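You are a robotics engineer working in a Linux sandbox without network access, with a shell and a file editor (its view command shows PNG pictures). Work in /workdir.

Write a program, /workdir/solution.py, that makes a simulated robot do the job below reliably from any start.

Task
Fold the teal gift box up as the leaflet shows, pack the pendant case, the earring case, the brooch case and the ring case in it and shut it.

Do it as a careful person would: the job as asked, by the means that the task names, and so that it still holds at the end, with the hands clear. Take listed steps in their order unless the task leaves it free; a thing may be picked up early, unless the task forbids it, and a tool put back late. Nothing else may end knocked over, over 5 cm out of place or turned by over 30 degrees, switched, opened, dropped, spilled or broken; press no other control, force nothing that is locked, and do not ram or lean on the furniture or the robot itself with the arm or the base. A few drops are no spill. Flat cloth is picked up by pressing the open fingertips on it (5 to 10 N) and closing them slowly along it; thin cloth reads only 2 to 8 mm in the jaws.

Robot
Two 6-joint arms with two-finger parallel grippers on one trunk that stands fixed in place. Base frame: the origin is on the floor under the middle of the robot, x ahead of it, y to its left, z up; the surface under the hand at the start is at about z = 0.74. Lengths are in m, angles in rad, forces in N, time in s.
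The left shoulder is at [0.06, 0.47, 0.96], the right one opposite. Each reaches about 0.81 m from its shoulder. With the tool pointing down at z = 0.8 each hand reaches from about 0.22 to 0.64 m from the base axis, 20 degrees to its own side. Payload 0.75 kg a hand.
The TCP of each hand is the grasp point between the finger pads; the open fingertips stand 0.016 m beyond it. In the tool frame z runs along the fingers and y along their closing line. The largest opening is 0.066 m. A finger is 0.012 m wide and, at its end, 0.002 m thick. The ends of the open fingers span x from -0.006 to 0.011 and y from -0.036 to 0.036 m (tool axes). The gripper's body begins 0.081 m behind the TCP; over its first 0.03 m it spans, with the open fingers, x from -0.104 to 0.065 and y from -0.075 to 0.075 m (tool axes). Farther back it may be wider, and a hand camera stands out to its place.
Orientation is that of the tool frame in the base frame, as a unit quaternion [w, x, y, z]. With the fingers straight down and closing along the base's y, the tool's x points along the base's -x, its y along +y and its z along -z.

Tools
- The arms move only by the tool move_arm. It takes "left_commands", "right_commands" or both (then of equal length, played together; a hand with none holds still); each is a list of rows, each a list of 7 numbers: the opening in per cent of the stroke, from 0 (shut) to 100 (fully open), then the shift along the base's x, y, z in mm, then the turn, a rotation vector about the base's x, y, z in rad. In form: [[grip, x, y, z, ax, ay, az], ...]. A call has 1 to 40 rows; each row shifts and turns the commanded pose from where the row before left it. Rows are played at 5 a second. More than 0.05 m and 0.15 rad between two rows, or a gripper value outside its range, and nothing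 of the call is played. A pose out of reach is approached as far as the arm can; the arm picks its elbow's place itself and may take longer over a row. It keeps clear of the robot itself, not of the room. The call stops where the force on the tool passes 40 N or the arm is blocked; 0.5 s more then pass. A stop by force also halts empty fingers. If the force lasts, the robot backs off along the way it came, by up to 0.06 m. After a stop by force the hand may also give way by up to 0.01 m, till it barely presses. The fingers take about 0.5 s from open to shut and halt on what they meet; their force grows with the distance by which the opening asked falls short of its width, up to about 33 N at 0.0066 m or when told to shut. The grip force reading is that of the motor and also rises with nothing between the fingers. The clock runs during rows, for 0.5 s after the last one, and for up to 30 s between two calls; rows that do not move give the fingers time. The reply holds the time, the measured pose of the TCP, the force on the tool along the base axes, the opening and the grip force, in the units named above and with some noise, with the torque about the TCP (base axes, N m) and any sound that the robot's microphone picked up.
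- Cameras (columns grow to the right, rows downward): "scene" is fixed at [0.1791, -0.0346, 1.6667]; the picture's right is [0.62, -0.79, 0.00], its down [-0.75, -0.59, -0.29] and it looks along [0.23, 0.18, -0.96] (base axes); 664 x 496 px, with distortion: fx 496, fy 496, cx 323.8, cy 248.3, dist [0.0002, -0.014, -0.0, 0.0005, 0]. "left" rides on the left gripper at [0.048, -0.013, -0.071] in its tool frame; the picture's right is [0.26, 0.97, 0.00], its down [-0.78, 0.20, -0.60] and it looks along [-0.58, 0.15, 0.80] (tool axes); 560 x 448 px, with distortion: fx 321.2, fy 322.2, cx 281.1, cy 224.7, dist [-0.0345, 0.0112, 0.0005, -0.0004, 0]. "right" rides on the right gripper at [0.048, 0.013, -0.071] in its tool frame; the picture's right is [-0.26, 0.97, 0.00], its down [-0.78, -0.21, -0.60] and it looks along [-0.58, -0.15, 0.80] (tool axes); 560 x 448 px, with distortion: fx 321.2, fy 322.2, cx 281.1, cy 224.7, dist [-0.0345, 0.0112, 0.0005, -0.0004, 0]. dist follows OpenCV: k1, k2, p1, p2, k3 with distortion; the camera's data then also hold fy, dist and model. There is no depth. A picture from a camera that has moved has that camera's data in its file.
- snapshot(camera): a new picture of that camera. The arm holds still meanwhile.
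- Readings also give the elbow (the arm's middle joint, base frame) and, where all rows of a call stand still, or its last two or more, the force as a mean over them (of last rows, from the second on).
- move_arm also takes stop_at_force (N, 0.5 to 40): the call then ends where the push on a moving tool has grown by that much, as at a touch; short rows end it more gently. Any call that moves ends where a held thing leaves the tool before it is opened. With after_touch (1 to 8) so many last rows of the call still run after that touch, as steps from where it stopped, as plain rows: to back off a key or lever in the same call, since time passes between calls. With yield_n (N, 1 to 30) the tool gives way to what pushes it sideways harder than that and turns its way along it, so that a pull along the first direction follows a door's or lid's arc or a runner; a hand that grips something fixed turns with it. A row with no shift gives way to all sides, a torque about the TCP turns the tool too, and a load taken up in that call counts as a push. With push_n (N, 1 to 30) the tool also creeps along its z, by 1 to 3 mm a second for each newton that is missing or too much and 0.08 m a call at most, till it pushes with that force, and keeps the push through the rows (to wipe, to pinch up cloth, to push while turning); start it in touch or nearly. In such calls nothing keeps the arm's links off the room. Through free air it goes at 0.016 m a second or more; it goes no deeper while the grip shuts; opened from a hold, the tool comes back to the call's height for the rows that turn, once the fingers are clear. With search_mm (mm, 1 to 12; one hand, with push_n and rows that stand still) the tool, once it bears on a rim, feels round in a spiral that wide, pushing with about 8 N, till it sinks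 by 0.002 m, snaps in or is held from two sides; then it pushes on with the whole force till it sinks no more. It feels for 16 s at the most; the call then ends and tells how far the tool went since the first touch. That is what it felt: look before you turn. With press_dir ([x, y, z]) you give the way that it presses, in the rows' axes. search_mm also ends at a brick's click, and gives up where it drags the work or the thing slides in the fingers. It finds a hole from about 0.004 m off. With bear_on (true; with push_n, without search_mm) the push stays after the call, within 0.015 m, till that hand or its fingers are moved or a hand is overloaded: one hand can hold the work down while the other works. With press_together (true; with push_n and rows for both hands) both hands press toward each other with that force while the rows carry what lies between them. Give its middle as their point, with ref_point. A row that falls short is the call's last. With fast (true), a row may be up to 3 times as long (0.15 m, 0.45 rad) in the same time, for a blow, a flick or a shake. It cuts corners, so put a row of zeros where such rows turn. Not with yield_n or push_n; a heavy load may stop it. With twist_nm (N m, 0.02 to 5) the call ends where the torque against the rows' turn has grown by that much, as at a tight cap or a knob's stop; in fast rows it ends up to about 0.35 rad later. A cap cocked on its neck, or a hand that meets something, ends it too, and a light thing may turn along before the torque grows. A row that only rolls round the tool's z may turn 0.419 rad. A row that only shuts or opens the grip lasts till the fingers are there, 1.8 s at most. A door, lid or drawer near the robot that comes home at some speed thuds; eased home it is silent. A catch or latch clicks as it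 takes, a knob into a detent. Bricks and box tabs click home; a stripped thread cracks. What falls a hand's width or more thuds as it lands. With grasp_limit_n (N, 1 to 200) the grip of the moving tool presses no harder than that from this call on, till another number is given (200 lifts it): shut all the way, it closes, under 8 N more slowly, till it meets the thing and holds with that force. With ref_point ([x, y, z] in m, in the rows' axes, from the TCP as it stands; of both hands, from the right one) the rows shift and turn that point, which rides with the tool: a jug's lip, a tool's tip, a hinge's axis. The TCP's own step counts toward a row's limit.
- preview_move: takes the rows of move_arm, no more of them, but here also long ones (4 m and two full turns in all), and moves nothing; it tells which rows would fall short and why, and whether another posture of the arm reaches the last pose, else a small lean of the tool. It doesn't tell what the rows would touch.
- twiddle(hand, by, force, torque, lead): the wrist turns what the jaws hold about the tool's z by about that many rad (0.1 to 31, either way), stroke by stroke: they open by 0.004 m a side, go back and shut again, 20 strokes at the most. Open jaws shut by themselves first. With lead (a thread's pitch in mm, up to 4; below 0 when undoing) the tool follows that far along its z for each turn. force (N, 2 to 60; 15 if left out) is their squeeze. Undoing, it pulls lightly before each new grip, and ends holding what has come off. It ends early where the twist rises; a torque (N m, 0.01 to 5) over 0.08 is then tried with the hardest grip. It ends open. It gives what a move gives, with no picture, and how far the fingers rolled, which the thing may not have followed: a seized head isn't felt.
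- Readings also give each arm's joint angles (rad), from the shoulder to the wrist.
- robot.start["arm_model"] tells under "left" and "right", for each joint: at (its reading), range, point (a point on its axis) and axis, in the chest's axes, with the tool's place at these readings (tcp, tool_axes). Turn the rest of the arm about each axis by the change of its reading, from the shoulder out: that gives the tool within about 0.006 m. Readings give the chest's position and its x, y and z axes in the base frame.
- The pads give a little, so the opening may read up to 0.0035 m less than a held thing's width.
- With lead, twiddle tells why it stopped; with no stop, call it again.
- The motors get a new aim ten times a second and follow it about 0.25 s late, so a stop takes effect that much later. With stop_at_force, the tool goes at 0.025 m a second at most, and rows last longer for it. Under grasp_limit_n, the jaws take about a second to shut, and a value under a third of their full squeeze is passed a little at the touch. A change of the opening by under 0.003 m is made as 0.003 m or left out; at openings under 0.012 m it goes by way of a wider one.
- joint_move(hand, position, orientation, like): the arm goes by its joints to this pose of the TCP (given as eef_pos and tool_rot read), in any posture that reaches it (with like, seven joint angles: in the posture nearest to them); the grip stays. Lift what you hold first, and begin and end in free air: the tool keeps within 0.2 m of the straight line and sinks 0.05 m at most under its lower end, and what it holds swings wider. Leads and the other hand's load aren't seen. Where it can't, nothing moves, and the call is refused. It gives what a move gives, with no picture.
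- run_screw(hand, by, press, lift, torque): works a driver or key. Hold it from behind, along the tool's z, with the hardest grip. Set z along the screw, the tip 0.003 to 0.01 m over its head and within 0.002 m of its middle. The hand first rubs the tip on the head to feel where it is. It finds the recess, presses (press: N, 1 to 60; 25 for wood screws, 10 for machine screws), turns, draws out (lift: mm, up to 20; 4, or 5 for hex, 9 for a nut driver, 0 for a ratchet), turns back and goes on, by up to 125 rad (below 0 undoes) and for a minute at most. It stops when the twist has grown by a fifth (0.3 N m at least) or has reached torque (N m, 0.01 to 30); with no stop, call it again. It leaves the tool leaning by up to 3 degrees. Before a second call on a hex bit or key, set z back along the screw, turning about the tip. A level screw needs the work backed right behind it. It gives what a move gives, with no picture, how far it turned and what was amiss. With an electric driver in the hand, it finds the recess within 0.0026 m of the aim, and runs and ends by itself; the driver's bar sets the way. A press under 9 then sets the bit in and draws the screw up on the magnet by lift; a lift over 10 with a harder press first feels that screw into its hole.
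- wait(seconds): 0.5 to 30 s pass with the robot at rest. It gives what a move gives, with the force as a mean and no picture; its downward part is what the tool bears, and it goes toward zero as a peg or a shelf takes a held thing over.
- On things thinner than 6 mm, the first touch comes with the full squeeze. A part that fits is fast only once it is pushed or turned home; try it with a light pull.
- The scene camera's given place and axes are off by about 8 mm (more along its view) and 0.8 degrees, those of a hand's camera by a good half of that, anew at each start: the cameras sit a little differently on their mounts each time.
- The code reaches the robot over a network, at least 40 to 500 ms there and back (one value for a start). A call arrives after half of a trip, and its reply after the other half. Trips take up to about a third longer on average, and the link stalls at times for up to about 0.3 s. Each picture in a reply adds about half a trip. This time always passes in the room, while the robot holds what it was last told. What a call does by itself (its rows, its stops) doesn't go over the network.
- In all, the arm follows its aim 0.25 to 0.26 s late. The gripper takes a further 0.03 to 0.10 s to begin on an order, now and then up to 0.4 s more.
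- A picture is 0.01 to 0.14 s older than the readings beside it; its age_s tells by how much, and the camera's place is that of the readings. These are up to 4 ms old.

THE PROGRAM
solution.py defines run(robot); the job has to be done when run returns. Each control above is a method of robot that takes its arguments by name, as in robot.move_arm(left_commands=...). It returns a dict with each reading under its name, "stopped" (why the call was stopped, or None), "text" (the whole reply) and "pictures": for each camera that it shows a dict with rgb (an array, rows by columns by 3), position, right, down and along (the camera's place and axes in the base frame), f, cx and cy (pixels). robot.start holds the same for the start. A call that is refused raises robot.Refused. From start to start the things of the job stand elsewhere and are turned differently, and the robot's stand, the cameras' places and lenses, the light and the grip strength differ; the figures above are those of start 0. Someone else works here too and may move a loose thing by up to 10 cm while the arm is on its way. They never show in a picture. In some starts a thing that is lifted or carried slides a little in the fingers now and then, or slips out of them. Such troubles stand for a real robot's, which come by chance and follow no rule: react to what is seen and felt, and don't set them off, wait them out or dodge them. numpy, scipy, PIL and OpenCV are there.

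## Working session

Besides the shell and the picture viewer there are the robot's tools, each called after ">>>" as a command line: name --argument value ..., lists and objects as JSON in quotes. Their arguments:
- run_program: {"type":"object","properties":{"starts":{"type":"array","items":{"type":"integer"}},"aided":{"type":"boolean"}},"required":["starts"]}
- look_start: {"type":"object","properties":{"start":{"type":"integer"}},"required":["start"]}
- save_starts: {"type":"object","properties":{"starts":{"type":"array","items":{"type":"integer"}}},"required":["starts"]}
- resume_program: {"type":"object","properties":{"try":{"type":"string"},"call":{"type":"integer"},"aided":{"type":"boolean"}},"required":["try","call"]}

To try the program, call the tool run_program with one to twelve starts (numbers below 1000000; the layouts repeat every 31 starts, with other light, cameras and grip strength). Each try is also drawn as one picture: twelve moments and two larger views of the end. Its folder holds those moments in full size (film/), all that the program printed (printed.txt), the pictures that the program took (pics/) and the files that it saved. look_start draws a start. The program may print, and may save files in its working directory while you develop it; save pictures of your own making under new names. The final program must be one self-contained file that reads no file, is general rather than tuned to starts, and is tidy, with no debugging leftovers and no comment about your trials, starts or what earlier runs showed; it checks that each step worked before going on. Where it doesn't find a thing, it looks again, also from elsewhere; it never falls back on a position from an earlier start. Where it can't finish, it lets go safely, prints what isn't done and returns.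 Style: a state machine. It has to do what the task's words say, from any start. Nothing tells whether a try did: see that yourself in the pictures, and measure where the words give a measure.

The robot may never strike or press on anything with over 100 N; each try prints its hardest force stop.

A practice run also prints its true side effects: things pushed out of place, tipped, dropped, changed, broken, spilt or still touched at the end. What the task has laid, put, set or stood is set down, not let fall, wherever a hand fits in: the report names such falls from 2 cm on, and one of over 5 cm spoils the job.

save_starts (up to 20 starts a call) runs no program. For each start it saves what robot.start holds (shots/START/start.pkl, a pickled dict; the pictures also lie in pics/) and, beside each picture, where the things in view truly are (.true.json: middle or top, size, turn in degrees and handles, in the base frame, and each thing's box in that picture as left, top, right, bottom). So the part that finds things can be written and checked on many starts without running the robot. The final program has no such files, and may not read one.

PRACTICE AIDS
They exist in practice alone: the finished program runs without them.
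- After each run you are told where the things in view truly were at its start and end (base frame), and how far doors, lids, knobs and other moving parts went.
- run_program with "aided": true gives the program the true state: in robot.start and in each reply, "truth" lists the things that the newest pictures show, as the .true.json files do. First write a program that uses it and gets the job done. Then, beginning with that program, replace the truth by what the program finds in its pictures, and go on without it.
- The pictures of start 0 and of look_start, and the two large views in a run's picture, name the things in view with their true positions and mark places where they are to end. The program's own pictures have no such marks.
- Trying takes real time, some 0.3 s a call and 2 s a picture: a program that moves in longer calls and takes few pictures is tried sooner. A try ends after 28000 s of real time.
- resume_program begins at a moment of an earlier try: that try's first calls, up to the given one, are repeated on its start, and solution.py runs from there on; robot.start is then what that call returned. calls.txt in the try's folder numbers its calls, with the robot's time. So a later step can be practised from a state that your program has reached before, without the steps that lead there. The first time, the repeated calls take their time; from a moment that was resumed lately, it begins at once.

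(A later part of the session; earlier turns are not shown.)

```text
truly, parts that move: teal gift box front wall turns from 90 (shut) to 0 (open) degrees: -0 at the start, -1.7 to 90.7 on the way, 89.2 at the end; teal gift box right front ear turns from 90 (shut) to 0 (open) degrees: -0 at the start, -20.8 to 144.1 on the way, 89.5 at the end; teal gift box right side turns from 90 (shut) to 0 (open) degrees: 0 at the start, 0 to 143.4 on the way, 89.6 at the end; teal gift box wall top turns from 90 (shut) to 0 (open) degrees: -0 at the start, -0.3 to 87.8 on the way, 86 at the end; teal gift box inner wall turns from 90 (shut) to 0 (open) degrees: 0 at the start, -0.9 to 122.1 on the way, 93 at the end; teal gift box right back ear turns from 90 (shut) to 0 (open) degrees: 0 at the start, -20.7 to 144.8 on the way, 89.3 at the end; teal gift box back wall turns from 90 (shut) to 0 (open) degrees: -0 at the start, -0.5 to 90.6 on the way, 87 at the end; teal gift box left front ear turns from 90 (shut) to 0 (open) degrees: -0 at the start, -8.7 to 151.3 on the way, 89.5 at the end
The box is folded, packed and shut.

start 70: the program ran to its end; ended at 878 s after 360 calls; force stops 0; side effects: none; picture: runs/087_start70/film.png
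truly, at the start (base frame, m): teal gift box middle [0.439, 0.128, 0.741], turned -56.0 degrees; pendant case middle [0.464, -0.211, 0.752], turned 92.0 degrees; teal gift box inside top [0.44, 0.128, 0.743], turned -56.0 degrees; earring case middle [0.466, -0.129, 0.752], turned 82.0 degrees; brooch case middle [0.384, -0.209, 0.752], turned 85.0 degrees; ring case middle [0.386, -0.127, 0.752], turned 96.0 degrees; order tray middle [0.425, -0.17, 0.744], turned 88.0 degrees; teal gift box wall top middle [0.347, 0.066, 0.741], turned to -0.0 degrees (shut 90.0, open 0.0); teal gift box front wall middle [0.367, 0.079, 0.741], turned to -0.0 degrees (shut 90.0, open 0.0); teal gift box inner wall middle [0.328, 0.054, 0.741], turned to 0.0 degrees (shut 90.0, open 0.0); teal gift box left front ear middle [0.307, 0.167, 0.741], turned to -0.0 degrees (shut 90.0, open 0.0); teal gift box left side middle [0.38, 0.216, 0.741], turned to 0.0 degrees (shut 90.0, open 0.0); teal gift box right front ear middle [0.425, -0.01, 0.741], turned to -0.0 degrees (shut 90.0, open 0.0); teal gift box right side middle [0.498, 0.039, 0.741], turned to 0.0 degrees (shut 90.0, open 0.0); teal gift box back wall middle [0.511, 0.176, 0.741], turned to -0.0 degrees (shut 90.0, open 0.0); teal gift box left back ear middle [0.452, 0.264, 0.741], turned to 0.0 degrees (shut 90.0, open 0.0)
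truly, at the end (base frame, m): teal gift box middle [0.269, 0.19, 0.061], turned -122.0 degrees; pendant case middle [0.464, -0.211, 0.752], turned 92.0 degrees; teal gift box inside top [0.268, 0.191, 0.06], turned -122.0 degrees; earring case middle [0.466, -0.129, 0.752], turned 82.0 degrees; brooch case middle [0.384, -0.209, 0.752], turned 85.0 degrees; ring case middle [0.386, -0.127, 0.752], turned 96.0 degrees; folded work t-shirt middle [0.522, 0.541, 0.769], turned -89.0 degrees; folded work t-shirt middle [0.528, 0.533, 0.749], turned -91.0 degrees; polishing cloth middle [0.558, -0.447, 0.756], its own corners [[0.474, -0.413, 0.741], [0.454, -0.495, 0.742], [0.624, -0.445, 0.741], [0.595, -0.322, 0.741]], 32% lying open; order tray middle [0.425, -0.17, 0.744], turned 88.0 degrees
truly, parts that move: teal gift box wall top turns from 90 (shut) to 0 (open) degrees: -0 at the start, -0.4 to 0.3 on the way, -0.1 at the end; teal gift box front wall turns from 90 (shut) to 0 (open) degrees: -0 at the start, -0.9 to 0.2 on the way, 0 at the end; teal gift box inner wall turns from 90 (shut) to 0 (open) degrees: 0 at the start, -0.2 to 0.2 on the way, 0.1 at the end; teal gift box left front ear turns from 90 (shut) to 0 (open) degrees: -0 at the start, -3.6 to 149.7 on the way, 86.2 at the end; teal gift box left side turns from 90 (shut) to 0 (open) degrees: 0 at the start, 0 to 137.3 on the way, 78.7 at the end; teal gift box right front ear turns from 90 (shut) to 0 (open) degrees: -0 at the start, -18.7 to 149 on the way, 79.2 at the end; teal gift box right side turns from 90 (shut) to 0 (open) degrees: 0 at the start, 0 to 142.7 on the way, 84.9 at the end; teal gift box back wall turns from 90 (shut) to 0 (open) degrees: -0 at the start, -0.4 to 0.4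 on the way, 0 at the end
Not done: folding the box, packing the pendant case, packing the earring case, packing the brooch case, packing the ring case, shutting the lid (the box is not to be seen).

start 71: the program ran to its end; ended at 1847 s after 701 calls; force stops 0; side effects: none; picture: runs/087_start71/film.png
truly, at the start (base frame, m): teal gift box middle [0.398, 0.057, 0.741], turned 7.0 degrees; pendant case middle [0.291, -0.178, 0.752], turned -76.0 degrees; teal gift box inside top [0.398, 0.058, 0.743], turned 7.0 degrees; earring case middle [0.305, -0.259, 0.752], turned -86.0 degrees; brooch case middle [0.37, -0.164, 0.752], turned -83.0 degrees; ring case middle [0.384, -0.245, 0.752], turned -72.0 degrees; teal gift box left side middle [0.293, 0.044, 0.741], turned to 0.0 degrees (shut 90.0, open 0.0); teal gift box front wall middle [0.409, -0.03, 0.741], turned to -0.0 degrees (shut 90.0, open 0.0); teal gift box left front ear middle [0.303, -0.044, 0.741], turned to -0.0 degrees (shut 90.0, open 0.0); teal gift box wall top middle [0.412, -0.053, 0.741], turned to -0.0 degrees (shut 90.0, open 0.0); teal gift box inner wall middle [0.414, -0.076, 0.741], turned to 0.0 degrees (shut 90.0, open 0.0); teal gift box back wall middle [0.388, 0.143, 0.741], turned to -0.0 degrees (shut 90.0, open 0.0); teal gift box left back ear middle [0.283, 0.129, 0.741], turned to 0.0 degrees (shut 90.0, open 0.0); teal gift box right side middle [0.504, 0.069, 0.741], turned to 0.0 degrees (shut 90.0, open 0.0); teal gift box right front ear middle [0.515, -0.018, 0.741], turned to -0.0 degrees (shut 90.0, open 0.0); polishing cloth middle [0.458, -0.447, 0.756], its own corners [[0.374, -0.413, 0.741], [0.354, -0.495, 0.742], [0.524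, -0.445, 0.741], [0.495, -0.322, 0.741]], 32% lying open
truly, at the end (base frame, m): teal gift box middle [0.302, 0.013, 0.741], turned -42.0 degrees; polishing cloth middle [0.458, -0.447, 0.756], its own corners [[0.374, -0.413, 0.741], [0.354, -0.495, 0.742], [0.524, -0.445, 0.741], [0.495, -0.322, 0.741]], 32% lying open; folded work t-shirt middle [0.422, 0.541, 0.769], turned -89.0 degrees; folded work t-shirt middle [0.428, 0.533, 0.749], turned -91.0 degrees; order tray middle [0.337, -0.21, 0.744], turned -80.0 degrees; teal gift box left back ear middle [0.297, 0.102, 0.761], turned to 89.6 degrees (shut 90.0, open 0.0); teal gift box left lid wing middle [0.246, 0.071, 0.763], turned to 96.5 degrees (shut 90.0, open 0.0); teal gift box left side middle [0.238, 0.071, 0.762], turned to 89.7 degrees (shut 90.0, open 0.0); teal gift box back wall middle [0.347, 0.063, 0.762], turned to 87.1 degrees (shut 90.0, open 0.0); teal gift box right side middle [0.366, -0.045, 0.762], turned to 91.1 degrees (shut 90.0, open 0.0); teal gift box wall top middle [0.259, -0.034, 0.782], turned to 83.4 degrees (shut 90.0, open 0.0); teal gift box front wall middle [0.257, -0.037, 0.762], turned to 89.3 degrees (shut 90.0, open 0.0); teal gift box inner wall middle [0.262, -0.032, 0.763], turned to 95.5 degrees (shut 90.0, open 0.0); teal gift box lid middle [0.307, 0.018, 0.778], turned to 96.0 degrees (shut 90.0, open 0.0)
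truly, parts that move: teal gift box left side turns from 90 (shut) to 0 (open) degrees: 0 at the start, 0 to 143.5 on the way, 89.7 at the end; teal gift box front wall turns from 90 (shut) to 0 (open) degrees: -0 at the start, -3 to 90.8 on the way, 89.3 at the end; teal gift box left front ear turns from 90 (shut) to 0 (open) degrees: -0 at the start, -21 to 143.2 on the way, 89.5 at the end; teal gift box wall top turns from 90 (shut) to 0 (open) degrees: -0 at the start, -0 to 83.5 on the way, 83.4 at the end; teal gift box inner wall turns from 90 (shut) to 0 (open) degrees: 0 at the start, -1.1 to 122.6 on the way, 95.5 at the end; teal gift box back wall turns from 90 (shut) to 0 (open) degrees: -0 at the start, -0.6 to 90.7 on the way, 87.1 at the end; teal gift box left back ear turns from 90 (shut) to 0 (open) degrees: 0 at the start, -20.9 to 150.5 on the way, 89.6 at the end; teal gift box right side turns from 90 (shut) to 0 (open) degrees: 0 at the start, 0 to 137.4 on the way, 91.1 at the end
The box is folded, packed and shut.

start 77: the program ran to its end; ended at 1619 s after 680 calls; force stops 0; side effects: none; picture: runs/087_start77/film.png
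truly, at the start (base frame, m): teal gift box middle [0.412, 0.069, 0.741], turned 32.0 degrees; pendant case middle [0.406, -0.224, 0.752], turned -83.0 degrees; teal gift box inside top [0.411, 0.071, 0.743], turned 32.0 degrees; earring case middle [0.41, -0.306, 0.752], turned -93.0 degrees; brooch case middle [0.486, -0.22, 0.752], turned -90.0 degrees; ring case middle [0.49, -0.302, 0.752], turned -79.0 degrees; teal gift box left side middle [0.321, 0.013, 0.741], turned to 0.0 degrees (shut 90.0, open 0.0); teal gift box left back ear middle [0.276, 0.087, 0.741], turned to 0.0 degrees (shut 90.0, open 0.0); teal gift box back wall middle [0.367, 0.143, 0.741], turned to -0.0 degrees (shut 90.0, open 0.0); teal gift box front wall middle [0.458, -0.005, 0.741], turned to -0.0 degrees (shut 90.0, open 0.0); teal gift box left front ear middle [0.368, -0.062, 0.741], turned to -0.0 degrees (shut 90.0, open 0.0); teal gift box wall top middle [0.47, -0.025, 0.741], turned to -0.0 degrees (shut 90.0, open 0.0); teal gift box left lid wing middle [0.24, 0.164, 0.741], turned to 0.0 degrees (shut 90.0, open 0.0); teal gift box lid middle [0.324, 0.212, 0.741], turned to 0.0 degrees (shut 90.0, open 0.0); teal gift box right side middle [0.503, 0.125, 0.741], turned to 0.0 degrees (shut 90.0, open 0.0); teal gift box inner wall middle [0.482, -0.044, 0.741], turned to 0.0 degrees (shut 90.0, open 0.0)
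truly, at the end (base frame, m): teal gift box inside top [0.36, 0.063, 0.743], turned -21.0 degrees; folded work t-shirt middle [0.422, 0.491, 0.769], turned -89.0 degrees; folded work t-shirt middle [0.428, 0.483, 0.749], turned -91.0 degrees; polishing cloth middle [0.458, -0.497, 0.756], its own corners [[0.374, -0.463, 0.741], [0.354, -0.545, 0.742], [0.524, -0.495, 0.741], [0.495, -0.372, 0.741]], 32% lying open; order tray middle [0.448, -0.262, 0.744], turned -87.0 degrees; teal gift box left back ear middle [0.323, 0.144, 0.761], turned to 89.3 degrees (shut 90.0, open 0.0); teal gift box back wall middle [0.384, 0.125, 0.762], turned to 86.9 degrees (shut 90.0, open 0.0); teal gift box left lid wing middle [0.286, 0.095, 0.767], turned to 96.7 degrees (shut 90.0, open 0.0); teal gift box left side middle [0.279, 0.093, 0.762], turned to 89.6 degrees (shut 90.0, open 0.0); teal gift box lid middle [0.362, 0.068, 0.781], turned to 93.1 degrees (shut 90.0, open 0.0); teal gift box right lid wing middle [0.436, 0.037, 0.767], turned to 97.5 degrees (shut 90.0, open 0.0); teal gift box right side middle [0.44, 0.03, 0.762], turned to 90.8 degrees (shut 90.0, open 0.0); teal gift box lid flap middle [0.339, 0.01, 0.766], turned to 86.2 degrees (shut 90.0, open 0.0); teal gift box wall top middle [0.336, 0.003, 0.782], turned to 84.6 degrees (shut 90.0, open 0.0); teal gift box inner wall middle [0.338, 0.006, 0.762], turned to 94.3 degrees (shut 90.0, open 0.0); teal gift box front wall middle [0.335, 0.0, 0.762], turned to 89.3 degrees (shut 90.0, open 0.0)
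truly, parts that move: teal gift box left side turns from 90 (shut) to 0 (open) degrees: 0 at the start, 0 to 141.4 on the way, 89.6 at the end; teal gift box left back ear turns from 90 (shut) to 0 (open) degrees: 0 at the start, -14.9 to 150.6 on the way, 89.3 at the end; teal gift box back wall turns from 90 (shut) to 0 (open) degrees: -0 at the start, -0.4 to 90.7 on the way, 86.9 at the end; teal gift box front wall turns from 90 (shut) to 0 (open) degrees: -0 at the start, -0.1 to 90.8 on the way, 89.3 at the end; teal gift box left front ear turns from 90 (shut) to 0 (open) degrees: -0 at the start, -14.9 to 143.1 on the way, 89.5 at the end; teal gift box wall top turns from 90 (shut) to 0 (open) degrees: -0 at the start, -0 to 85.2 on the way, 84.6 at the end; teal gift box left lid wing turns from 90 (shut) to 0 (open) degrees: 0 at the start, 0 to 172 on the way, 96.7 at the end; teal gift box lid turns from 90 (shut) to 0 (open) degrees: 0 at the start, -0.2 to 93.1 on the way, 93.1 at the end
The box is folded, packed and shut.

start 48: the program ran to its end; ended at 1816 s after 782 calls; force stops 0; side effects: none; picture: runs/087_start48/film.png
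truly, at the start (base frame, m): teal gift box middle [0.425, 0.203, 0.741], turned -82.0 degrees; pendant case middle [0.443, -0.145, 0.752], turned 21.0 degrees; teal gift box inside top [0.427, 0.204, 0.743], turned -82.0 degrees; earring case middle [0.521, -0.122, 0.752], turned 11.0 degrees; brooch case middle [0.42, -0.069, 0.752], turned 14.0 degrees; ring case middle [0.498, -0.045, 0.752], turned 25.0 degrees; teal gift box front wall middle [0.339, 0.191, 0.741], turned to -0.0 degrees (shut 90.0, open 0.0); teal gift box wall top middle [0.316, 0.187, 0.741], turned to -0.0 degrees (shut 90.0, open 0.0); teal gift box inner wall middle [0.294, 0.184, 0.741], turned to 0.0 degrees (shut 90.0, open 0.0); teal gift box left front ear middle [0.322, 0.296, 0.741], turned to -0.0 degrees (shut 90.0, open 0.0); teal gift box left side middle [0.41, 0.309, 0.741], turned to 0.0 degrees (shut 90.0, open 0.0); teal gift box right front ear middle [0.354, 0.085, 0.741], turned to -0.0 degrees (shut 90.0, open 0.0); teal gift box right side middle [0.441, 0.098, 0.741], turned to 0.0 degrees (shut 90.0, open 0.0); teal gift box back wall middle [0.511, 0.216, 0.741], turned to -0.0 degrees (shut 90.0, open 0.0); teal gift box left back ear middle [0.495, 0.321, 0.741], turned to 0.0 degrees (shut 90.0, open 0.0); teal gift box right back ear middle [0.526, 0.111, 0.741], turned to 0.0 degrees (shut 90.0, open 0.0)
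truly, at the end (base frame, m): teal gift box middle [0.29, 0.15, 0.741], turned -19.0 degrees; polishing cloth middle [0.508, -0.347, 0.756], its own corners [[0.424, -0.313, 0.741], [0.404, -0.395, 0.742], [0.574, -0.345, 0.741], [0.545, -0.222, 0.741]], 32% lying open; teal gift box back wall middle [0.311, 0.214, 0.762], turned to 87.1 degrees (shut 90.0, open 0.0); teal gift box lid middle [0.292, 0.156, 0.779], turned to 95.6 degrees (shut 90.0, open 0.0); teal gift box left lid wing middle [0.215, 0.181, 0.764], turned to 94.3 degrees (shut 90.0, open 0.0); folded work t-shirt middle [0.472, 0.641, 0.769], turned -89.0 degrees; teal gift box left side middle [0.208, 0.177, 0.762], turned to 89.7 degrees (shut 90.0, open 0.0); folded work t-shirt middle [0.478, 0.633, 0.749], turned -91.0 degrees; teal gift box right side middle [0.372, 0.122, 0.762], turned to 90.6 degrees (shut 90.0, open 0.0); teal gift box wall top middle [0.269, 0.09, 0.781], turned to 91.9 degrees (shut 90.0, open 0.0); teal gift box inner wall middle [0.271, 0.093, 0.762], turned to 87.1 degrees (shut 90.0, open 0.0); teal gift box front wall middle [0.268, 0.086, 0.762], turned to 89.3 degrees (shut 90.0, open 0.0); order tray middle [0.47, -0.096, 0.744], turned 16.0 degrees
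truly, parts that move: teal gift box front wall turns from 90 (shut) to 0 (open) degrees: -0 at the start, -2.3 to 90.8 on the way, 89.3 at the end; teal gift box wall top turns from 90 (shut) to 0 (open) degrees: -0 at the start, -0.4 to 93.3 on the way, 91.9 at the end; teal gift box inner wall turns from 90 (shut) to 0 (open) degrees: 0 at the start, -0.8 to 124.4 on the way, 87.1 at the end; teal gift box left front ear turns from 90 (shut) to 0 (open) degrees: -0 at the start, -12.5 to 149.5 on the way, 89.5 at the end; teal gift box left side turns from 90 (shut) to 0 (open) degrees: 0 at the start, 0 to 142.2 on the way, 89.7 at the end; teal gift box right front ear turns from 90 (shut) to 0 (open) degrees: -0 at the start, -18 to 147.2 on the way, 89.5 at the end; teal gift box right side turns from 90 (shut) to 0 (open) degrees: 0 at the start, 0 to 142.4 on the way, 90.6 at the end; teal gift box back wall turns from 90 (shut) to 0 (open) degrees: -0 at the start, -0.5 to 90.6 on the way, 87.1 at the end
The box is folded, packed and shut.

start 50: the program ran to its end; ended at 1982 s after 776 calls; force stops 0; side effects: none; picture: runs/087_start50/film.png
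truly, at the start (base frame, m): teal gift box middle [0.336, 0.251, 0.741], turned -78.0 degrees; pendant case middle [0.365, 0.015, 0.752], turned -141.0 degrees; teal gift box inside top [0.338, 0.252, 0.743], turned -78.0 degrees; earring case middle [0.298, -0.032, 0.752], turned -151.0 degrees; brooch case middle [0.412, -0.05, 0.752], turned -148.0 degrees; ring case middle [0.345, -0.097, 0.752], turned -137.0 degrees; teal gift box right side middle [0.359, 0.147, 0.741], turned to 0.0 degrees (shut 90.0, open 0.0); teal gift box back wall middle [0.421, 0.27, 0.741], turned to -0.0 degrees (shut 90.0, open 0.0); order tray middle [0.356, -0.04, 0.744], turned -145.0 degrees; teal gift box front wall middle [0.252, 0.233, 0.741], turned to -0.0 degrees (shut 90.0, open 0.0); teal gift box right back ear middle [0.443, 0.166, 0.741], turned to 0.0 degrees (shut 90.0, open 0.0); teal gift box right front ear middle [0.273, 0.129, 0.741], turned to -0.0 degrees (shut 90.0, open 0.0); teal gift box wall top middle [0.229, 0.228, 0.741], turned to -0.0 degrees (shut 90.0, open 0.0); teal gift box left side middle [0.314, 0.356, 0.741], turned to 0.0 degrees (shut 90.0, open 0.0); teal gift box inner wall middle [0.206, 0.223, 0.741], turned to 0.0 degrees (shut 90.0, open 0.0); teal gift box left back ear middle [0.398, 0.373, 0.741], turned to 0.0 degrees (shut 90.0, open 0.0)
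truly, at the end (base frame, m): teal gift box middle [0.316, 0.173, 0.741], turned 5.0 degrees; teal gift box inside top [0.316, 0.175, 0.743], turned 5.0 degrees; polishing cloth middle [0.408, -0.297, 0.756], its own corners [[0.324, -0.263, 0.741], [0.304, -0.345, 0.742], [0.474, -0.295, 0.741], [0.445, -0.172, 0.741]], 32% lying open; teal gift box back wall middle [0.311, 0.24, 0.762], turned to 87.6 degrees (shut 90.0, open 0.0); teal gift box left back ear middle [0.247, 0.231, 0.761], turned to 89.3 degrees (shut 90.0, open 0.0); teal gift box lid middle [0.316, 0.18, 0.778], turned to 95.4 degrees (shut 90.0, open 0.0); teal gift box right lid wing middle [0.395, 0.184, 0.764], turned to 100.4 degrees (shut 90.0, open 0.0); teal gift box right side middle [0.402, 0.18, 0.762], turned to 90.5 degrees (shut 90.0, open 0.0); teal gift box left lid wing middle [0.235, 0.171, 0.763], turned to 92.8 degrees (shut 90.0, open 0.0); folded work t-shirt middle [0.369, 0.698, 0.769], turned -89.0 degrees; teal gift box left side middle [0.23, 0.166, 0.762], turned to 89.6 degrees (shut 90.0, open 0.0); folded work t-shirt middle [0.375, 0.69, 0.749], turned -92.0 degrees; teal gift box wall top middle [0.321, 0.11, 0.782], turned to 86.6 degrees (shut 90.0, open 0.0); teal gift box lid flap middle [0.321, 0.118, 0.759], turned to 84.1 degrees (shut 90.0, open 0.0); teal gift box inner wall middle [0.321, 0.113, 0.762], turned to 92.3 degrees (shut 90.0, open 0.0); teal gift box front wall middle [0.322, 0.106, 0.762], turned to 89.2 degrees (shut 90.0, open 0.0)
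truly, parts that move: teal gift box right side turns from 90 (shut) to 0 (open) degrees: 0 at the start, 0 to 145.4 on the way, 90.5 at the end; teal gift box back wall turns from 90 (shut) to 0 (open) degrees: -0 at the start, -1.4 to 90.6 on the way, 87.6 at the end; teal gift box front wall turns from 90 (shut) to 0 (open) degrees: -0 at the start, -2.3 to 90.7 on the way, 89.2 at the end; teal gift box right back ear turns from 90 (shut) to 0 (open) degrees: 0 at the start, -26.2 to 146.7 on the way, 89.4 at the end; teal gift box right front ear turns from 90 (shut) to 0 (open) degrees: -0 at the start, -26.2 to 148.6 on the way, 89.5 at the end; teal gift box wall top turns from 90 (shut) to 0 (open) degrees: -0 at the start, -0.3 to 88.4 on the way, 86.6 at the end; teal gift box left side turns from 90 (shut) to 0 (open) degrees: 0 at the start, 0 to 145.7 on the way, 89.6 at the end; teal gift box inner wall turns from 90 (shut) to 0 (open) degrees: 0 at the start, -1.1 to 124.1 on the way, 92.3 at the end
The box is folded, packed and shut.

start 52: the program ran to its end; ended at 1612 s after 702 calls; force stops 0; side effects: none; picture: runs/087_start52/film.png
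truly, at the start (base frame, m): teal gift box middle [0.378, 0.123, 0.741], turned -117.0 degrees; pendant case middle [0.566, -0.16, 0.752], turned 169.0 degrees; teal gift box inside top [0.379, 0.122, 0.743], turned -117.0 degrees; earring case middle [0.487, -0.139, 0.752], turned 159.0 degrees; brooch case middle [0.545, -0.237, 0.752], turned 162.0 degrees; ring case middle [0.466, -0.216, 0.752], turned 173.0 degrees; teal gift box right front ear middle [0.251, 0.068, 0.741], turned to -0.0 degrees (shut 90.0, open 0.0); teal gift box right side middle [0.33, 0.028, 0.741], turned to 0.0 degrees (shut 90.0, open 0.0); teal gift box front wall middle [0.3, 0.162, 0.741], turned to -0.0 degrees (shut 90.0, open 0.0); teal gift box wall top middle [0.279, 0.173, 0.741], turned to -0.0 degrees (shut 90.0, open 0.0); teal gift box inner wall middle [0.259, 0.183, 0.741], turned to -0.0 degrees (shut 90.0, open 0.0); teal gift box right back ear middle [0.407, -0.011, 0.741], turned to 0.0 degrees (shut 90.0, open 0.0); teal gift box back wall middle [0.455, 0.084, 0.741], turned to -0.0 degrees (shut 90.0, open 0.0); teal gift box left front ear middle [0.347, 0.258, 0.741], turned to -0.0 degrees (shut 90.0, open 0.0); teal gift box left side middle [0.426, 0.218, 0.741], turned to 0.0 degrees (shut 90.0, open 0.0); order tray middle [0.517, -0.188, 0.744], turned 165.0 degrees
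truly, at the end (base frame, m): teal gift box inside top [0.325, -0.031, 0.743], turned -38.0 degrees; folded work t-shirt middle [0.472, 0.541, 0.769], turned -89.0 degrees; polishing cloth middle [0.508, -0.447, 0.756], its own corners [[0.424, -0.413, 0.741], [0.404, -0.495, 0.742], [0.574, -0.445, 0.741], [0.545, -0.322, 0.741]], 32% lying open; folded work t-shirt middle [0.478, 0.533, 0.749], turned -91.0 degrees; order tray middle [0.517, -0.188, 0.744], turned 165.0 degrees; teal gift box wall top middle [0.284, -0.082, 0.782], turned to 84.8 degrees (shut 90.0, open 0.0); teal gift box front wall middle [0.282, -0.085, 0.762], turned to 89.3 degrees (shut 90.0, open 0.0); teal gift box inner wall middle [0.287, -0.079, 0.762], turned to 94.1 degrees (shut 90.0, open 0.0); teal gift box right side middle [0.392, -0.086, 0.762], turned to 90.6 degrees (shut 90.0, open 0.0); teal gift box lid flap middle [0.29, -0.076, 0.761], turned to 84.3 degrees (shut 90.0, open 0.0); teal gift box right lid wing middle [0.389, -0.078, 0.764], turned to 100.2 degrees (shut 90.0, open 0.0); teal gift box lid middle [0.328, -0.027, 0.779], turned to 95.1 degrees (shut 90.0, open 0.0); teal gift box left lid wing middle [0.263, 0.022, 0.764], turned to 92.6 degrees (shut 90.0, open 0.0); teal gift box back wall middle [0.366, 0.021, 0.762], turned to 87.0 degrees (shut 90.0, open 0.0); teal gift box left side middle [0.256, 0.021, 0.762], turned to 89.6 degrees (shut 90.0, open 0.0)
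truly, parts that move: teal gift box right front ear turns from 90 (shut) to 0 (open) degrees: -0 at the start, -15.9 to 148.1 on the way, 89.5 at the end; teal gift box right side turns from 90 (shut) to 0 (open) degrees: 0 at the start, 0 to 141.7 on the way, 90.6 at the end; teal gift box front wall turns from 90 (shut) to 0 (open) degrees: -0 at the start, -1.5 to 90.7 on the way, 89.3 at the end; teal gift box wall top turns from 90 (shut) to 0 (open) degrees: -0 at the start, -0.4 to 85 on the way, 84.8 at the end; teal gift box inner wall turns from 90 (shut) to 0 (open) degrees: -0 at the start, -1.3 to 123.9 on the way, 94.1 at the end; teal gift box right back ear turns from 90 (shut) to 0 (open) degrees: 0 at the start, -15.9 to 148.4 on the way, 89.3 at the end; teal gift box back wall turns from 90 (shut) to 0 (open) degrees: -0 at the start, -0.4 to 90.6 on the way, 87 at the end; teal gift box left front ear turns from 90 (shut) to 0 (open) degrees: -0 at the start, -18.4 to 151.1 on the way, 89.5 at the end
The box is folded, packed and shut.

start 55: the program ran to its end; ended at 1789 s after 791 calls; force stops 0; side effects: none; picture: runs/087_start55/film.png
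truly, at the start (base frame, m): teal gift box middle [0.387, 0.109, 0.741], turned -9.0 degrees; pendant case middle [0.384, -0.127, 0.752], turned -80.0 degrees; teal gift box inside top [0.387, 0.111, 0.743], turned -9.0 degrees; earring case middle [0.392, -0.208, 0.752], turned -90.0 degrees; brooch case middle [0.464, -0.119, 0.752], turned -87.0 degrees; ring case middle [0.472, -0.201, 0.752], turned -76.0 degrees; polishing cloth middle [0.458, -0.397, 0.756], its own corners [[0.374, -0.363, 0.741], [0.354, -0.445, 0.742], [0.524, -0.395, 0.741], [0.495, -0.272, 0.741]], 32% lying open; teal gift box left side middle [0.282, 0.125, 0.741], turned to 0.0 degrees (shut 90.0, open 0.0); teal gift box front wall middle [0.374, 0.024, 0.741], turned to -0.0 degrees (shut 90.0, open 0.0); teal gift box left back ear middle [0.295, 0.21, 0.741], turned to 0.0 degrees (shut 90.0, open 0.0); teal gift box back wall middle [0.4, 0.195, 0.741], turned to -0.0 degrees (shut 90.0, open 0.0); teal gift box wall top middle [0.371, 0.0, 0.741], turned to -0.0 degrees (shut 90.0, open 0.0); order tray middle [0.428, -0.163, 0.744], turned -84.0 degrees; teal gift box inner wall middle [0.367, -0.022, 0.741], turned to 0.0 degrees (shut 90.0, open 0.0); teal gift box right side middle [0.493, 0.093, 0.741], turned to 0.0 degrees (shut 90.0, open 0.0); teal gift box right front ear middle [0.479, 0.006, 0.741], turned to -0.0 degrees (shut 90.0, open 0.0)
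truly, at the end (base frame, m): teal gift box middle [0.311, 0.024, 0.741], turned 4.0 degrees; teal gift box inside top [0.311, 0.026, 0.743], turned 4.0 degrees; polishing cloth middle [0.458, -0.397, 0.756], its own corners [[0.374, -0.363, 0.741], [0.354, -0.445, 0.742], [0.524, -0.395, 0.741], [0.495, -0.272, 0.741]], 32% lying open; folded work t-shirt middle [0.423, 0.595, 0.769], turned -87.0 degrees; folded work t-shirt middle [0.428, 0.589, 0.749], turned -90.0 degrees; order tray middle [0.428, -0.163, 0.744], turned -84.0 degrees; teal gift box back wall middle [0.307, 0.092, 0.762], turned to 87.0 degrees (shut 90.0, open 0.0); teal gift box left back ear middle [0.243, 0.084, 0.761], turned to 89.3 degrees (shut 90.0, open 0.0); teal gift box wall top middle [0.315, -0.039, 0.782], turned to 81.7 degrees (shut 90.0, open 0.0); teal gift box front wall middle [0.315, -0.043, 0.762], turned to 89.3 degrees (shut 90.0, open 0.0); teal gift box left front ear middle [0.253, -0.043, 0.762], turned to 89.5 degrees (shut 90.0, open 0.0); teal gift box inner wall middle [0.315, -0.036, 0.763], turned to 97.2 degrees (shut 90.0, open 0.0); teal gift box lid middle [0.311, 0.031, 0.779], turned to 95.4 degrees (shut 90.0, open 0.0); teal gift box lid flap middle [0.314, -0.031, 0.76], turned to 84.0 degrees (shut 90.0, open 0.0); teal gift box right lid wing middle [0.39, 0.034, 0.764], turned to 99.2 degrees (shut 90.0, open 0.0); teal gift box right side middle [0.397, 0.029, 0.762], turned to 90.3 degrees (shut 90.0, open 0.0)
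truly, parts that move: teal gift box left side turns from 90 (shut) to 0 (open) degrees: 0 at the start, 0 to 142.9 on the way, 89.7 at the end; teal gift box front wall turns from 90 (shut) to 0 (open) degrees: -0 at the start, -1.9 to 90.7 on the way, 89.3 at the end; teal gift box left back ear turns from 90 (shut) to 0 (open) degrees: 0 at the start, -14.3 to 152 on the way, 89.3 at the end; teal gift box back wall turns from 90 (shut) to 0 (open) degrees: -0 at the start, -1.2 to 90.7 on the way, 87 at the end; teal gift box wall top turns from 90 (shut) to 0 (open) degrees: -0 at the start, -0.1 to 82.3 on the way, 81.7 at the end; teal gift box inner wall turns from 90 (shut) to 0 (open) degrees: 0 at the start, -1.2 to 122.6 on the way, 97.2 at the end; teal gift box right side turns from 90 (shut) to 0 (open) degrees: 0 at the start, 0 to 144.9 on the way, 90.3 at the end; teal gift box right front ear turns from 90 (shut) to 0 (open) degrees: -0 at the start, -24.7 to 141.4 on the way, 89.5 at the end
The box is folded, packed and shut.

start 57: the program ran to its end; ended at 1613 s after 766 calls; force stops 0; side effects: none; picture: runs/087_start57/film.png
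truly, at the start (base frame, m): teal gift box middle [0.353, 0.188, 0.741], turned -70.0 degrees; pendant case middle [0.444, -0.025, 0.752], turned -77.0 degrees; teal gift box inside top [0.355, 0.189, 0.743], turned -70.0 degrees; earring case middle [0.457, -0.105, 0.752], turned -87.0 degrees; brooch case middle [0.523, -0.012, 0.752], turned -84.0 degrees; ring case middle [0.536, -0.093, 0.752], turned -73.0 degrees; order tray middle [0.49, -0.058, 0.744], turned -81.0 degrees; polishing cloth middle [0.458, -0.347, 0.756], its own corners [[0.374, -0.313, 0.741], [0.354, -0.395, 0.742], [0.524, -0.345, 0.741], [0.495, -0.222, 0.741]], 32% lying open; teal gift box back wall middle [0.435, 0.218, 0.741], turned to -0.0 degrees (shut 90.0, open 0.0); teal gift box left side middle [0.317, 0.288, 0.741], turned to 0.0 degrees (shut 90.0, open 0.0); teal gift box front wall middle [0.272, 0.158, 0.741], turned to -0.0 degrees (shut 90.0, open 0.0); teal gift box right front ear middle [0.307, 0.058, 0.741], turned to -0.0 degrees (shut 90.0, open 0.0); teal gift box left back ear middle [0.398, 0.317, 0.741], turned to 0.0 degrees (shut 90.0, open 0.0); teal gift box right side middle [0.39, 0.088, 0.741], turned to 0.0 degrees (shut 90.0, open 0.0); teal gift box wall top middle [0.25, 0.15, 0.741], turned to -0.0 degrees (shut 90.0, open 0.0); teal gift box left front ear middle [0.234, 0.258, 0.741], turned to -0.0 degrees (shut 90.0, open 0.0)
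truly, at the end (base frame, m): teal gift box middle [0.343, 0.098, 0.741], turned -47.0 degrees; polishing cloth middle [0.458, -0.347, 0.756], its own corners [[0.374, -0.313, 0.741], [0.354, -0.395, 0.742], [0.524, -0.345, 0.741], [0.495, -0.222, 0.741]], 32% lying open; folded work t-shirt middle [0.422, 0.641, 0.769], turned -89.0 degrees; teal gift box left back ear middle [0.345, 0.187, 0.761], turned to 89.5 degrees (shut 90.0, open 0.0); folded work t-shirt middle [0.428, 0.633, 0.749], turned -91.0 degrees; teal gift box left lid wing middle [0.291, 0.159, 0.763], turned to 96.8 degrees (shut 90.0, open 0.0); teal gift box left side middle [0.283, 0.16, 0.762], turned to 89.7 degrees (shut 90.0, open 0.0); teal gift box back wall middle [0.392, 0.144, 0.762], turned to 87.1 degrees (shut 90.0, open 0.0); teal gift box lid middle [0.348, 0.102, 0.778], turned to 95.9 degrees (shut 90.0, open 0.0); teal gift box wall top middle [0.297, 0.054, 0.782], turned to 87.8 degrees (shut 90.0, open 0.0); teal gift box lid flap middle [0.302, 0.059, 0.759], turned to 81.6 degrees (shut 90.0, open 0.0); teal gift box inner wall middle [0.299, 0.056, 0.762], turned to 92.7 degrees (shut 90.0, open 0.0); teal gift box front wall middle [0.294, 0.052, 0.762], turned to 89.3 degrees (shut 90.0, open 0.0); teal gift box right lid wing middle [0.401, 0.043, 0.763], turned to 99.7 degrees (shut 90.0, open 0.0); teal gift box right side middle [0.402, 0.035, 0.762], turned to 89.7 degrees (shut 90.0, open 0.0); order tray middle [0.49, -0.058, 0.744], turned -81.0 degrees
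truly, parts that move: teal gift box back wall turns from 90 (shut) to 0 (open) degrees: -0 at the start, -0.8 to 90.6 on the way, 87.1 at the end; teal gift box left side turns from 90 (shut) to 0 (open) degrees: 0 at the start, 0 to 141.3 on the way, 89.7 at the end; teal gift box front wall turns from 90 (shut) to 0 (open) degrees: -0 at the start, -1.6 to 90.7 on the way, 89.3 at the end; teal gift box right front ear turns from 90 (shut) to 0 (open) degrees: -0 at the start, -18.5 to 145.4 on the way, 89.5 at the end; teal gift box left back ear turns from 90 (shut) to 0 (open) degrees: 0 at the start, -10.8 to 150.7 on the way, 89.5 at the end; teal gift box right side turns from 90 (shut) to 0 (open) degrees: 0 at the start, 0 to 142.6 on the way, 89.7 at the end; teal gift box wall top turns from 90 (shut) to 0 (open) degrees: -0 at the start, -0.2 to 89.7 on the way, 87.8 at the end; teal gift box left front ear turns from 90 (shut) to 0 (open) degrees: -0 at the start, -1.5 to 153 on the way, 89.5 at the end
The box is folded, packed and shut.

start 59: the program ran to its end; ended at 2053 s after 869 calls; force stops 0; side effects: set box left dust is still touched; picture: runs/087_start59/film.png
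truly, at the start (base frame, m): teal gift box middle [0.427, 0.132, 0.741], turned -65.0 degrees; pendant case middle [0.609, -0.148, 0.752], turned 93.0 degrees; teal gift box inside top [0.429, 0.133, 0.743], turned -65.0 degrees; earring case middle [0.611, -0.066, 0.752], turned 83.0 degrees; brooch case middle [0.529, -0.146, 0.752], turned 86.0 degrees; ring case middle [0.531, -0.064, 0.752], turned 97.0 degrees; teal gift box inner wall middle [0.307, 0.076, 0.741], turned to -0.0 degrees (shut 90.0, open 0.0); teal gift box wall top middle [0.327, 0.086, 0.741], turned to -0.0 degrees (shut 90.0, open 0.0); teal gift box right front ear middle [0.392, -0.001, 0.741], turned to -0.0 degrees (shut 90.0, open 0.0); teal gift box left front ear middle [0.303, 0.192, 0.741], turned to -0.0 degrees (shut 90.0, open 0.0); teal gift box front wall middle [0.349, 0.096, 0.741], turned to -0.0 degrees (shut 90.0, open 0.0); order tray middle [0.57, -0.107, 0.744], turned 89.0 degrees; teal gift box left side middle [0.382, 0.229, 0.741], turned to 0.0 degrees (shut 90.0, open 0.0); teal gift box right side middle [0.472, 0.035, 0.741], turned to 0.0 degrees (shut 90.0, open 0.0); polishing cloth middle [0.558, -0.397, 0.756], its own corners [[0.474, -0.363, 0.741], [0.454, -0.445, 0.742], [0.624, -0.395, 0.741], [0.595, -0.272, 0.741]], 32% lying open; teal gift box left back ear middle [0.461, 0.265, 0.741], turned to 0.0 degrees (shut 90.0, open 0.0)
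truly, at the end (base frame, m): teal gift box middle [0.275, 0.004, 0.735], turned -33.0 degrees; pendant case middle [0.271, -0.036, 0.744], turned 141.0 degrees; teal gift box inside top [0.276, 0.005, 0.737], turned -33.0 degrees; earring case middle [0.25, 0.041, 0.734], turned 149.0 degrees; brooch case middle [0.299, 0.007, 0.757], turned 146.0 degrees; polishing cloth middle [0.558, -0.397, 0.756], its own corners [[0.474, -0.363, 0.741], [0.454, -0.445, 0.742], [0.624, -0.395, 0.741], [0.595, -0.272, 0.741]], 32% lying open; folded work t-shirt middle [0.522, 0.591, 0.769], turned -89.0 degrees; folded work t-shirt middle [0.528, 0.583, 0.749], turned -91.0 degrees; teal gift box left lid wing middle [0.201, 0.092, 0.798], turned to 96.6 degrees (shut 90.0, open 0.0); teal gift box lid middle [0.269, 0.064, 0.832], turned to 54.1 degrees (shut 90.0, open 0.0); teal gift box left back ear middle [0.246, 0.092, 0.744], turned to 86.5 degrees (shut 90.0, open 0.0); teal gift box back wall middle [0.304, 0.071, 0.767], turned to 54.2 degrees (shut 90.0, open 0.0); teal gift box lid flap middle [0.226, 0.038, 0.889], turned to 25.3 degrees (shut 90.0, open 0.0); teal gift box right side middle [0.334, -0.04, 0.785], turned to 90.3 degrees (shut 90.0, open 0.0); teal gift box wall top middle [0.229, -0.051, 0.758], turned to 85.8 degrees (shut 90.0, open 0.0); teal gift box front wall middle [0.236, -0.054, 0.739], turned to 89.2 degrees (shut 90.0, open 0.0)
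truly, parts that move: teal gift box inner wall turns from 90 (shut) to 0 (open) degrees: -0 at the start, -0 to 122.2 on the way, 93.1 at the end; teal gift box wall top turns from 90 (shut) to 0 (open) degrees: -0 at the start, -0.2 to 86.5 on the way, 85.8 at the end; teal gift box right front ear turns from 90 (shut) to 0 (open) degrees: -0 at the start, -23.5 to 139.7 on the way, 89.5 at the end; teal gift box left front ear turns from 90 (shut) to 0 (open) degrees: -0 at the start, -7.4 to 150.3 on the way, 89.5 at the end; teal gift box front wall turns from 90 (shut) to 0 (open) degrees: -0 at the start, -0.7 to 90.7 on the way, 89.2 at the end; teal gift box left side turns from 90 (shut) to 0 (open) degrees: 0 at the start, 0 to 139.8 on the way, 88.9 at the end; teal gift box right side turns from 90 (shut) to 0 (open) degrees: 0 at the start, 0 to 144.4 on the way, 90.3 at the end; teal gift box left back ear turns from 90 (shut) to 0 (open) degrees: 0 at the start, -7.7 to 149.6 on the way, 86.5 at the end
The box is folded, packed and shut.
```

```bash
cd /workdir; for d in runs/087_start*; do echo $d $(grep ^END $d/log.txt | cut -c1-200); done; wc -l src/*.py
```

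```text
runs/087_start48 END 782 {'fold the right front ear in': 2, 'lift the inner': 2, 'fold the right wing up': 2, 'pack the ring case': 2} ['the right arm was stopped on its way: out of reach', 'the box has moved'] Ls 90
runs/087_start50 END 776 {'fold the flap up': 3} [] Ls 90 Rs 90 LF 90? RF 90? LB 89 RB 89? fr 89 top 87 in 92 bk 88 lid 95 Lw 93 Rw 100 flap 84
runs/087_start52 END 702 {} ['no hand finds a way to fold the flap up'] Ls 90 Rs 91 LF 90? RF 90? LB 89? RB 89? fr 89 top 85 in 94 bk 87 lid 95 Lw 93 Rw 100 flap 84
runs/087_start55 END 791 {'fold the front up': 2, 'pack the brooch case': 2} ['the box has moved'] Ls 90? Rs 90? LF 90 RF 90? LB 89 RB 89 fr 89 top 82 in 97? bk 87 lid 95? Lw 95? Rw 99? flap 84?
runs/087_start57 END 766 {'lift the inner': 2} ['the blank is not to be seen'] Ls 90 Rs 90? LF 90? RF 90? LB 90 RB 89 fr 89? top 88 in 93? bk 87 lid 96 Lw 97 Rw 100? flap 82?
runs/087_start59 END 869 {} ['no hand finds a way to pack the pendant case', 'no hand finds a way to pack the pendant case', 'no hand finds a way to pack the pendant case', 'no hand finds a way to pack the pendant cas
runs/087_start62 END 759 {'crease the inner wall': 2} [] Ls 90? Rs 90 LF 90? RF 90? LB 90 RB 89 fr 89? top 84? in 95? bk 87 lid 95 Lw 96 Rw 99 flap 84?
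runs/087_start66 END 781 {'crease the inner wall': 2, 'lift the left wing': 2, 'pack the ring case': 2} ['the box is not to be seen'] Ls 90 Rs 90 LF 90? RF 90? LB 91 RB 90? fr 89 top 84 in 95 bk 88 lid 95 Lw 97 Rw 99
runs/087_start67 END 792 {'fold the front up': 2, 'pack the earring case': 2} ['the fingers missed the earring case'] Ls 90 Rs 90 LF 90? RF 90? LB 89 RB 89? fr 89? top 86? in 93? bk 87 lid 95 Lw 97 Rw 100 flap 85?
runs/087_start70 END 360 {} ['the box is not to be seen', 'the box is not to be seen', 'the box is not to be seen', 'the box is not to be seen', 'the box is not to be seen', 'the box is not to be seen', 'the box is no
runs/087_start71 END 701 {'lift the inner': 2} [] Ls 90 Rs 91 LF 90? RF 90? LB 90 RB 89? fr 89 top 83 in 96 bk 87 lid 96? Lw 96 Rw 98 flap 84
runs/087_start77 END 680 {'lift the right wing': 2} [] Ls 90 Rs 91 LF 90? RF 90? LB 89 RB 89 fr 89? top 85? in 94? bk 87 lid 93 Lw 97 Rw 98 flap 86?
   349 src/a_geom.py
   463 src/b_vision.py
   301 src/c_motion.py
   338 src/d_plan.py
   264 src/e_strokes.py
   266 src/f_acts.py
   488 src/g_steps.py
   163 src/h_job.py
  2632 total
```

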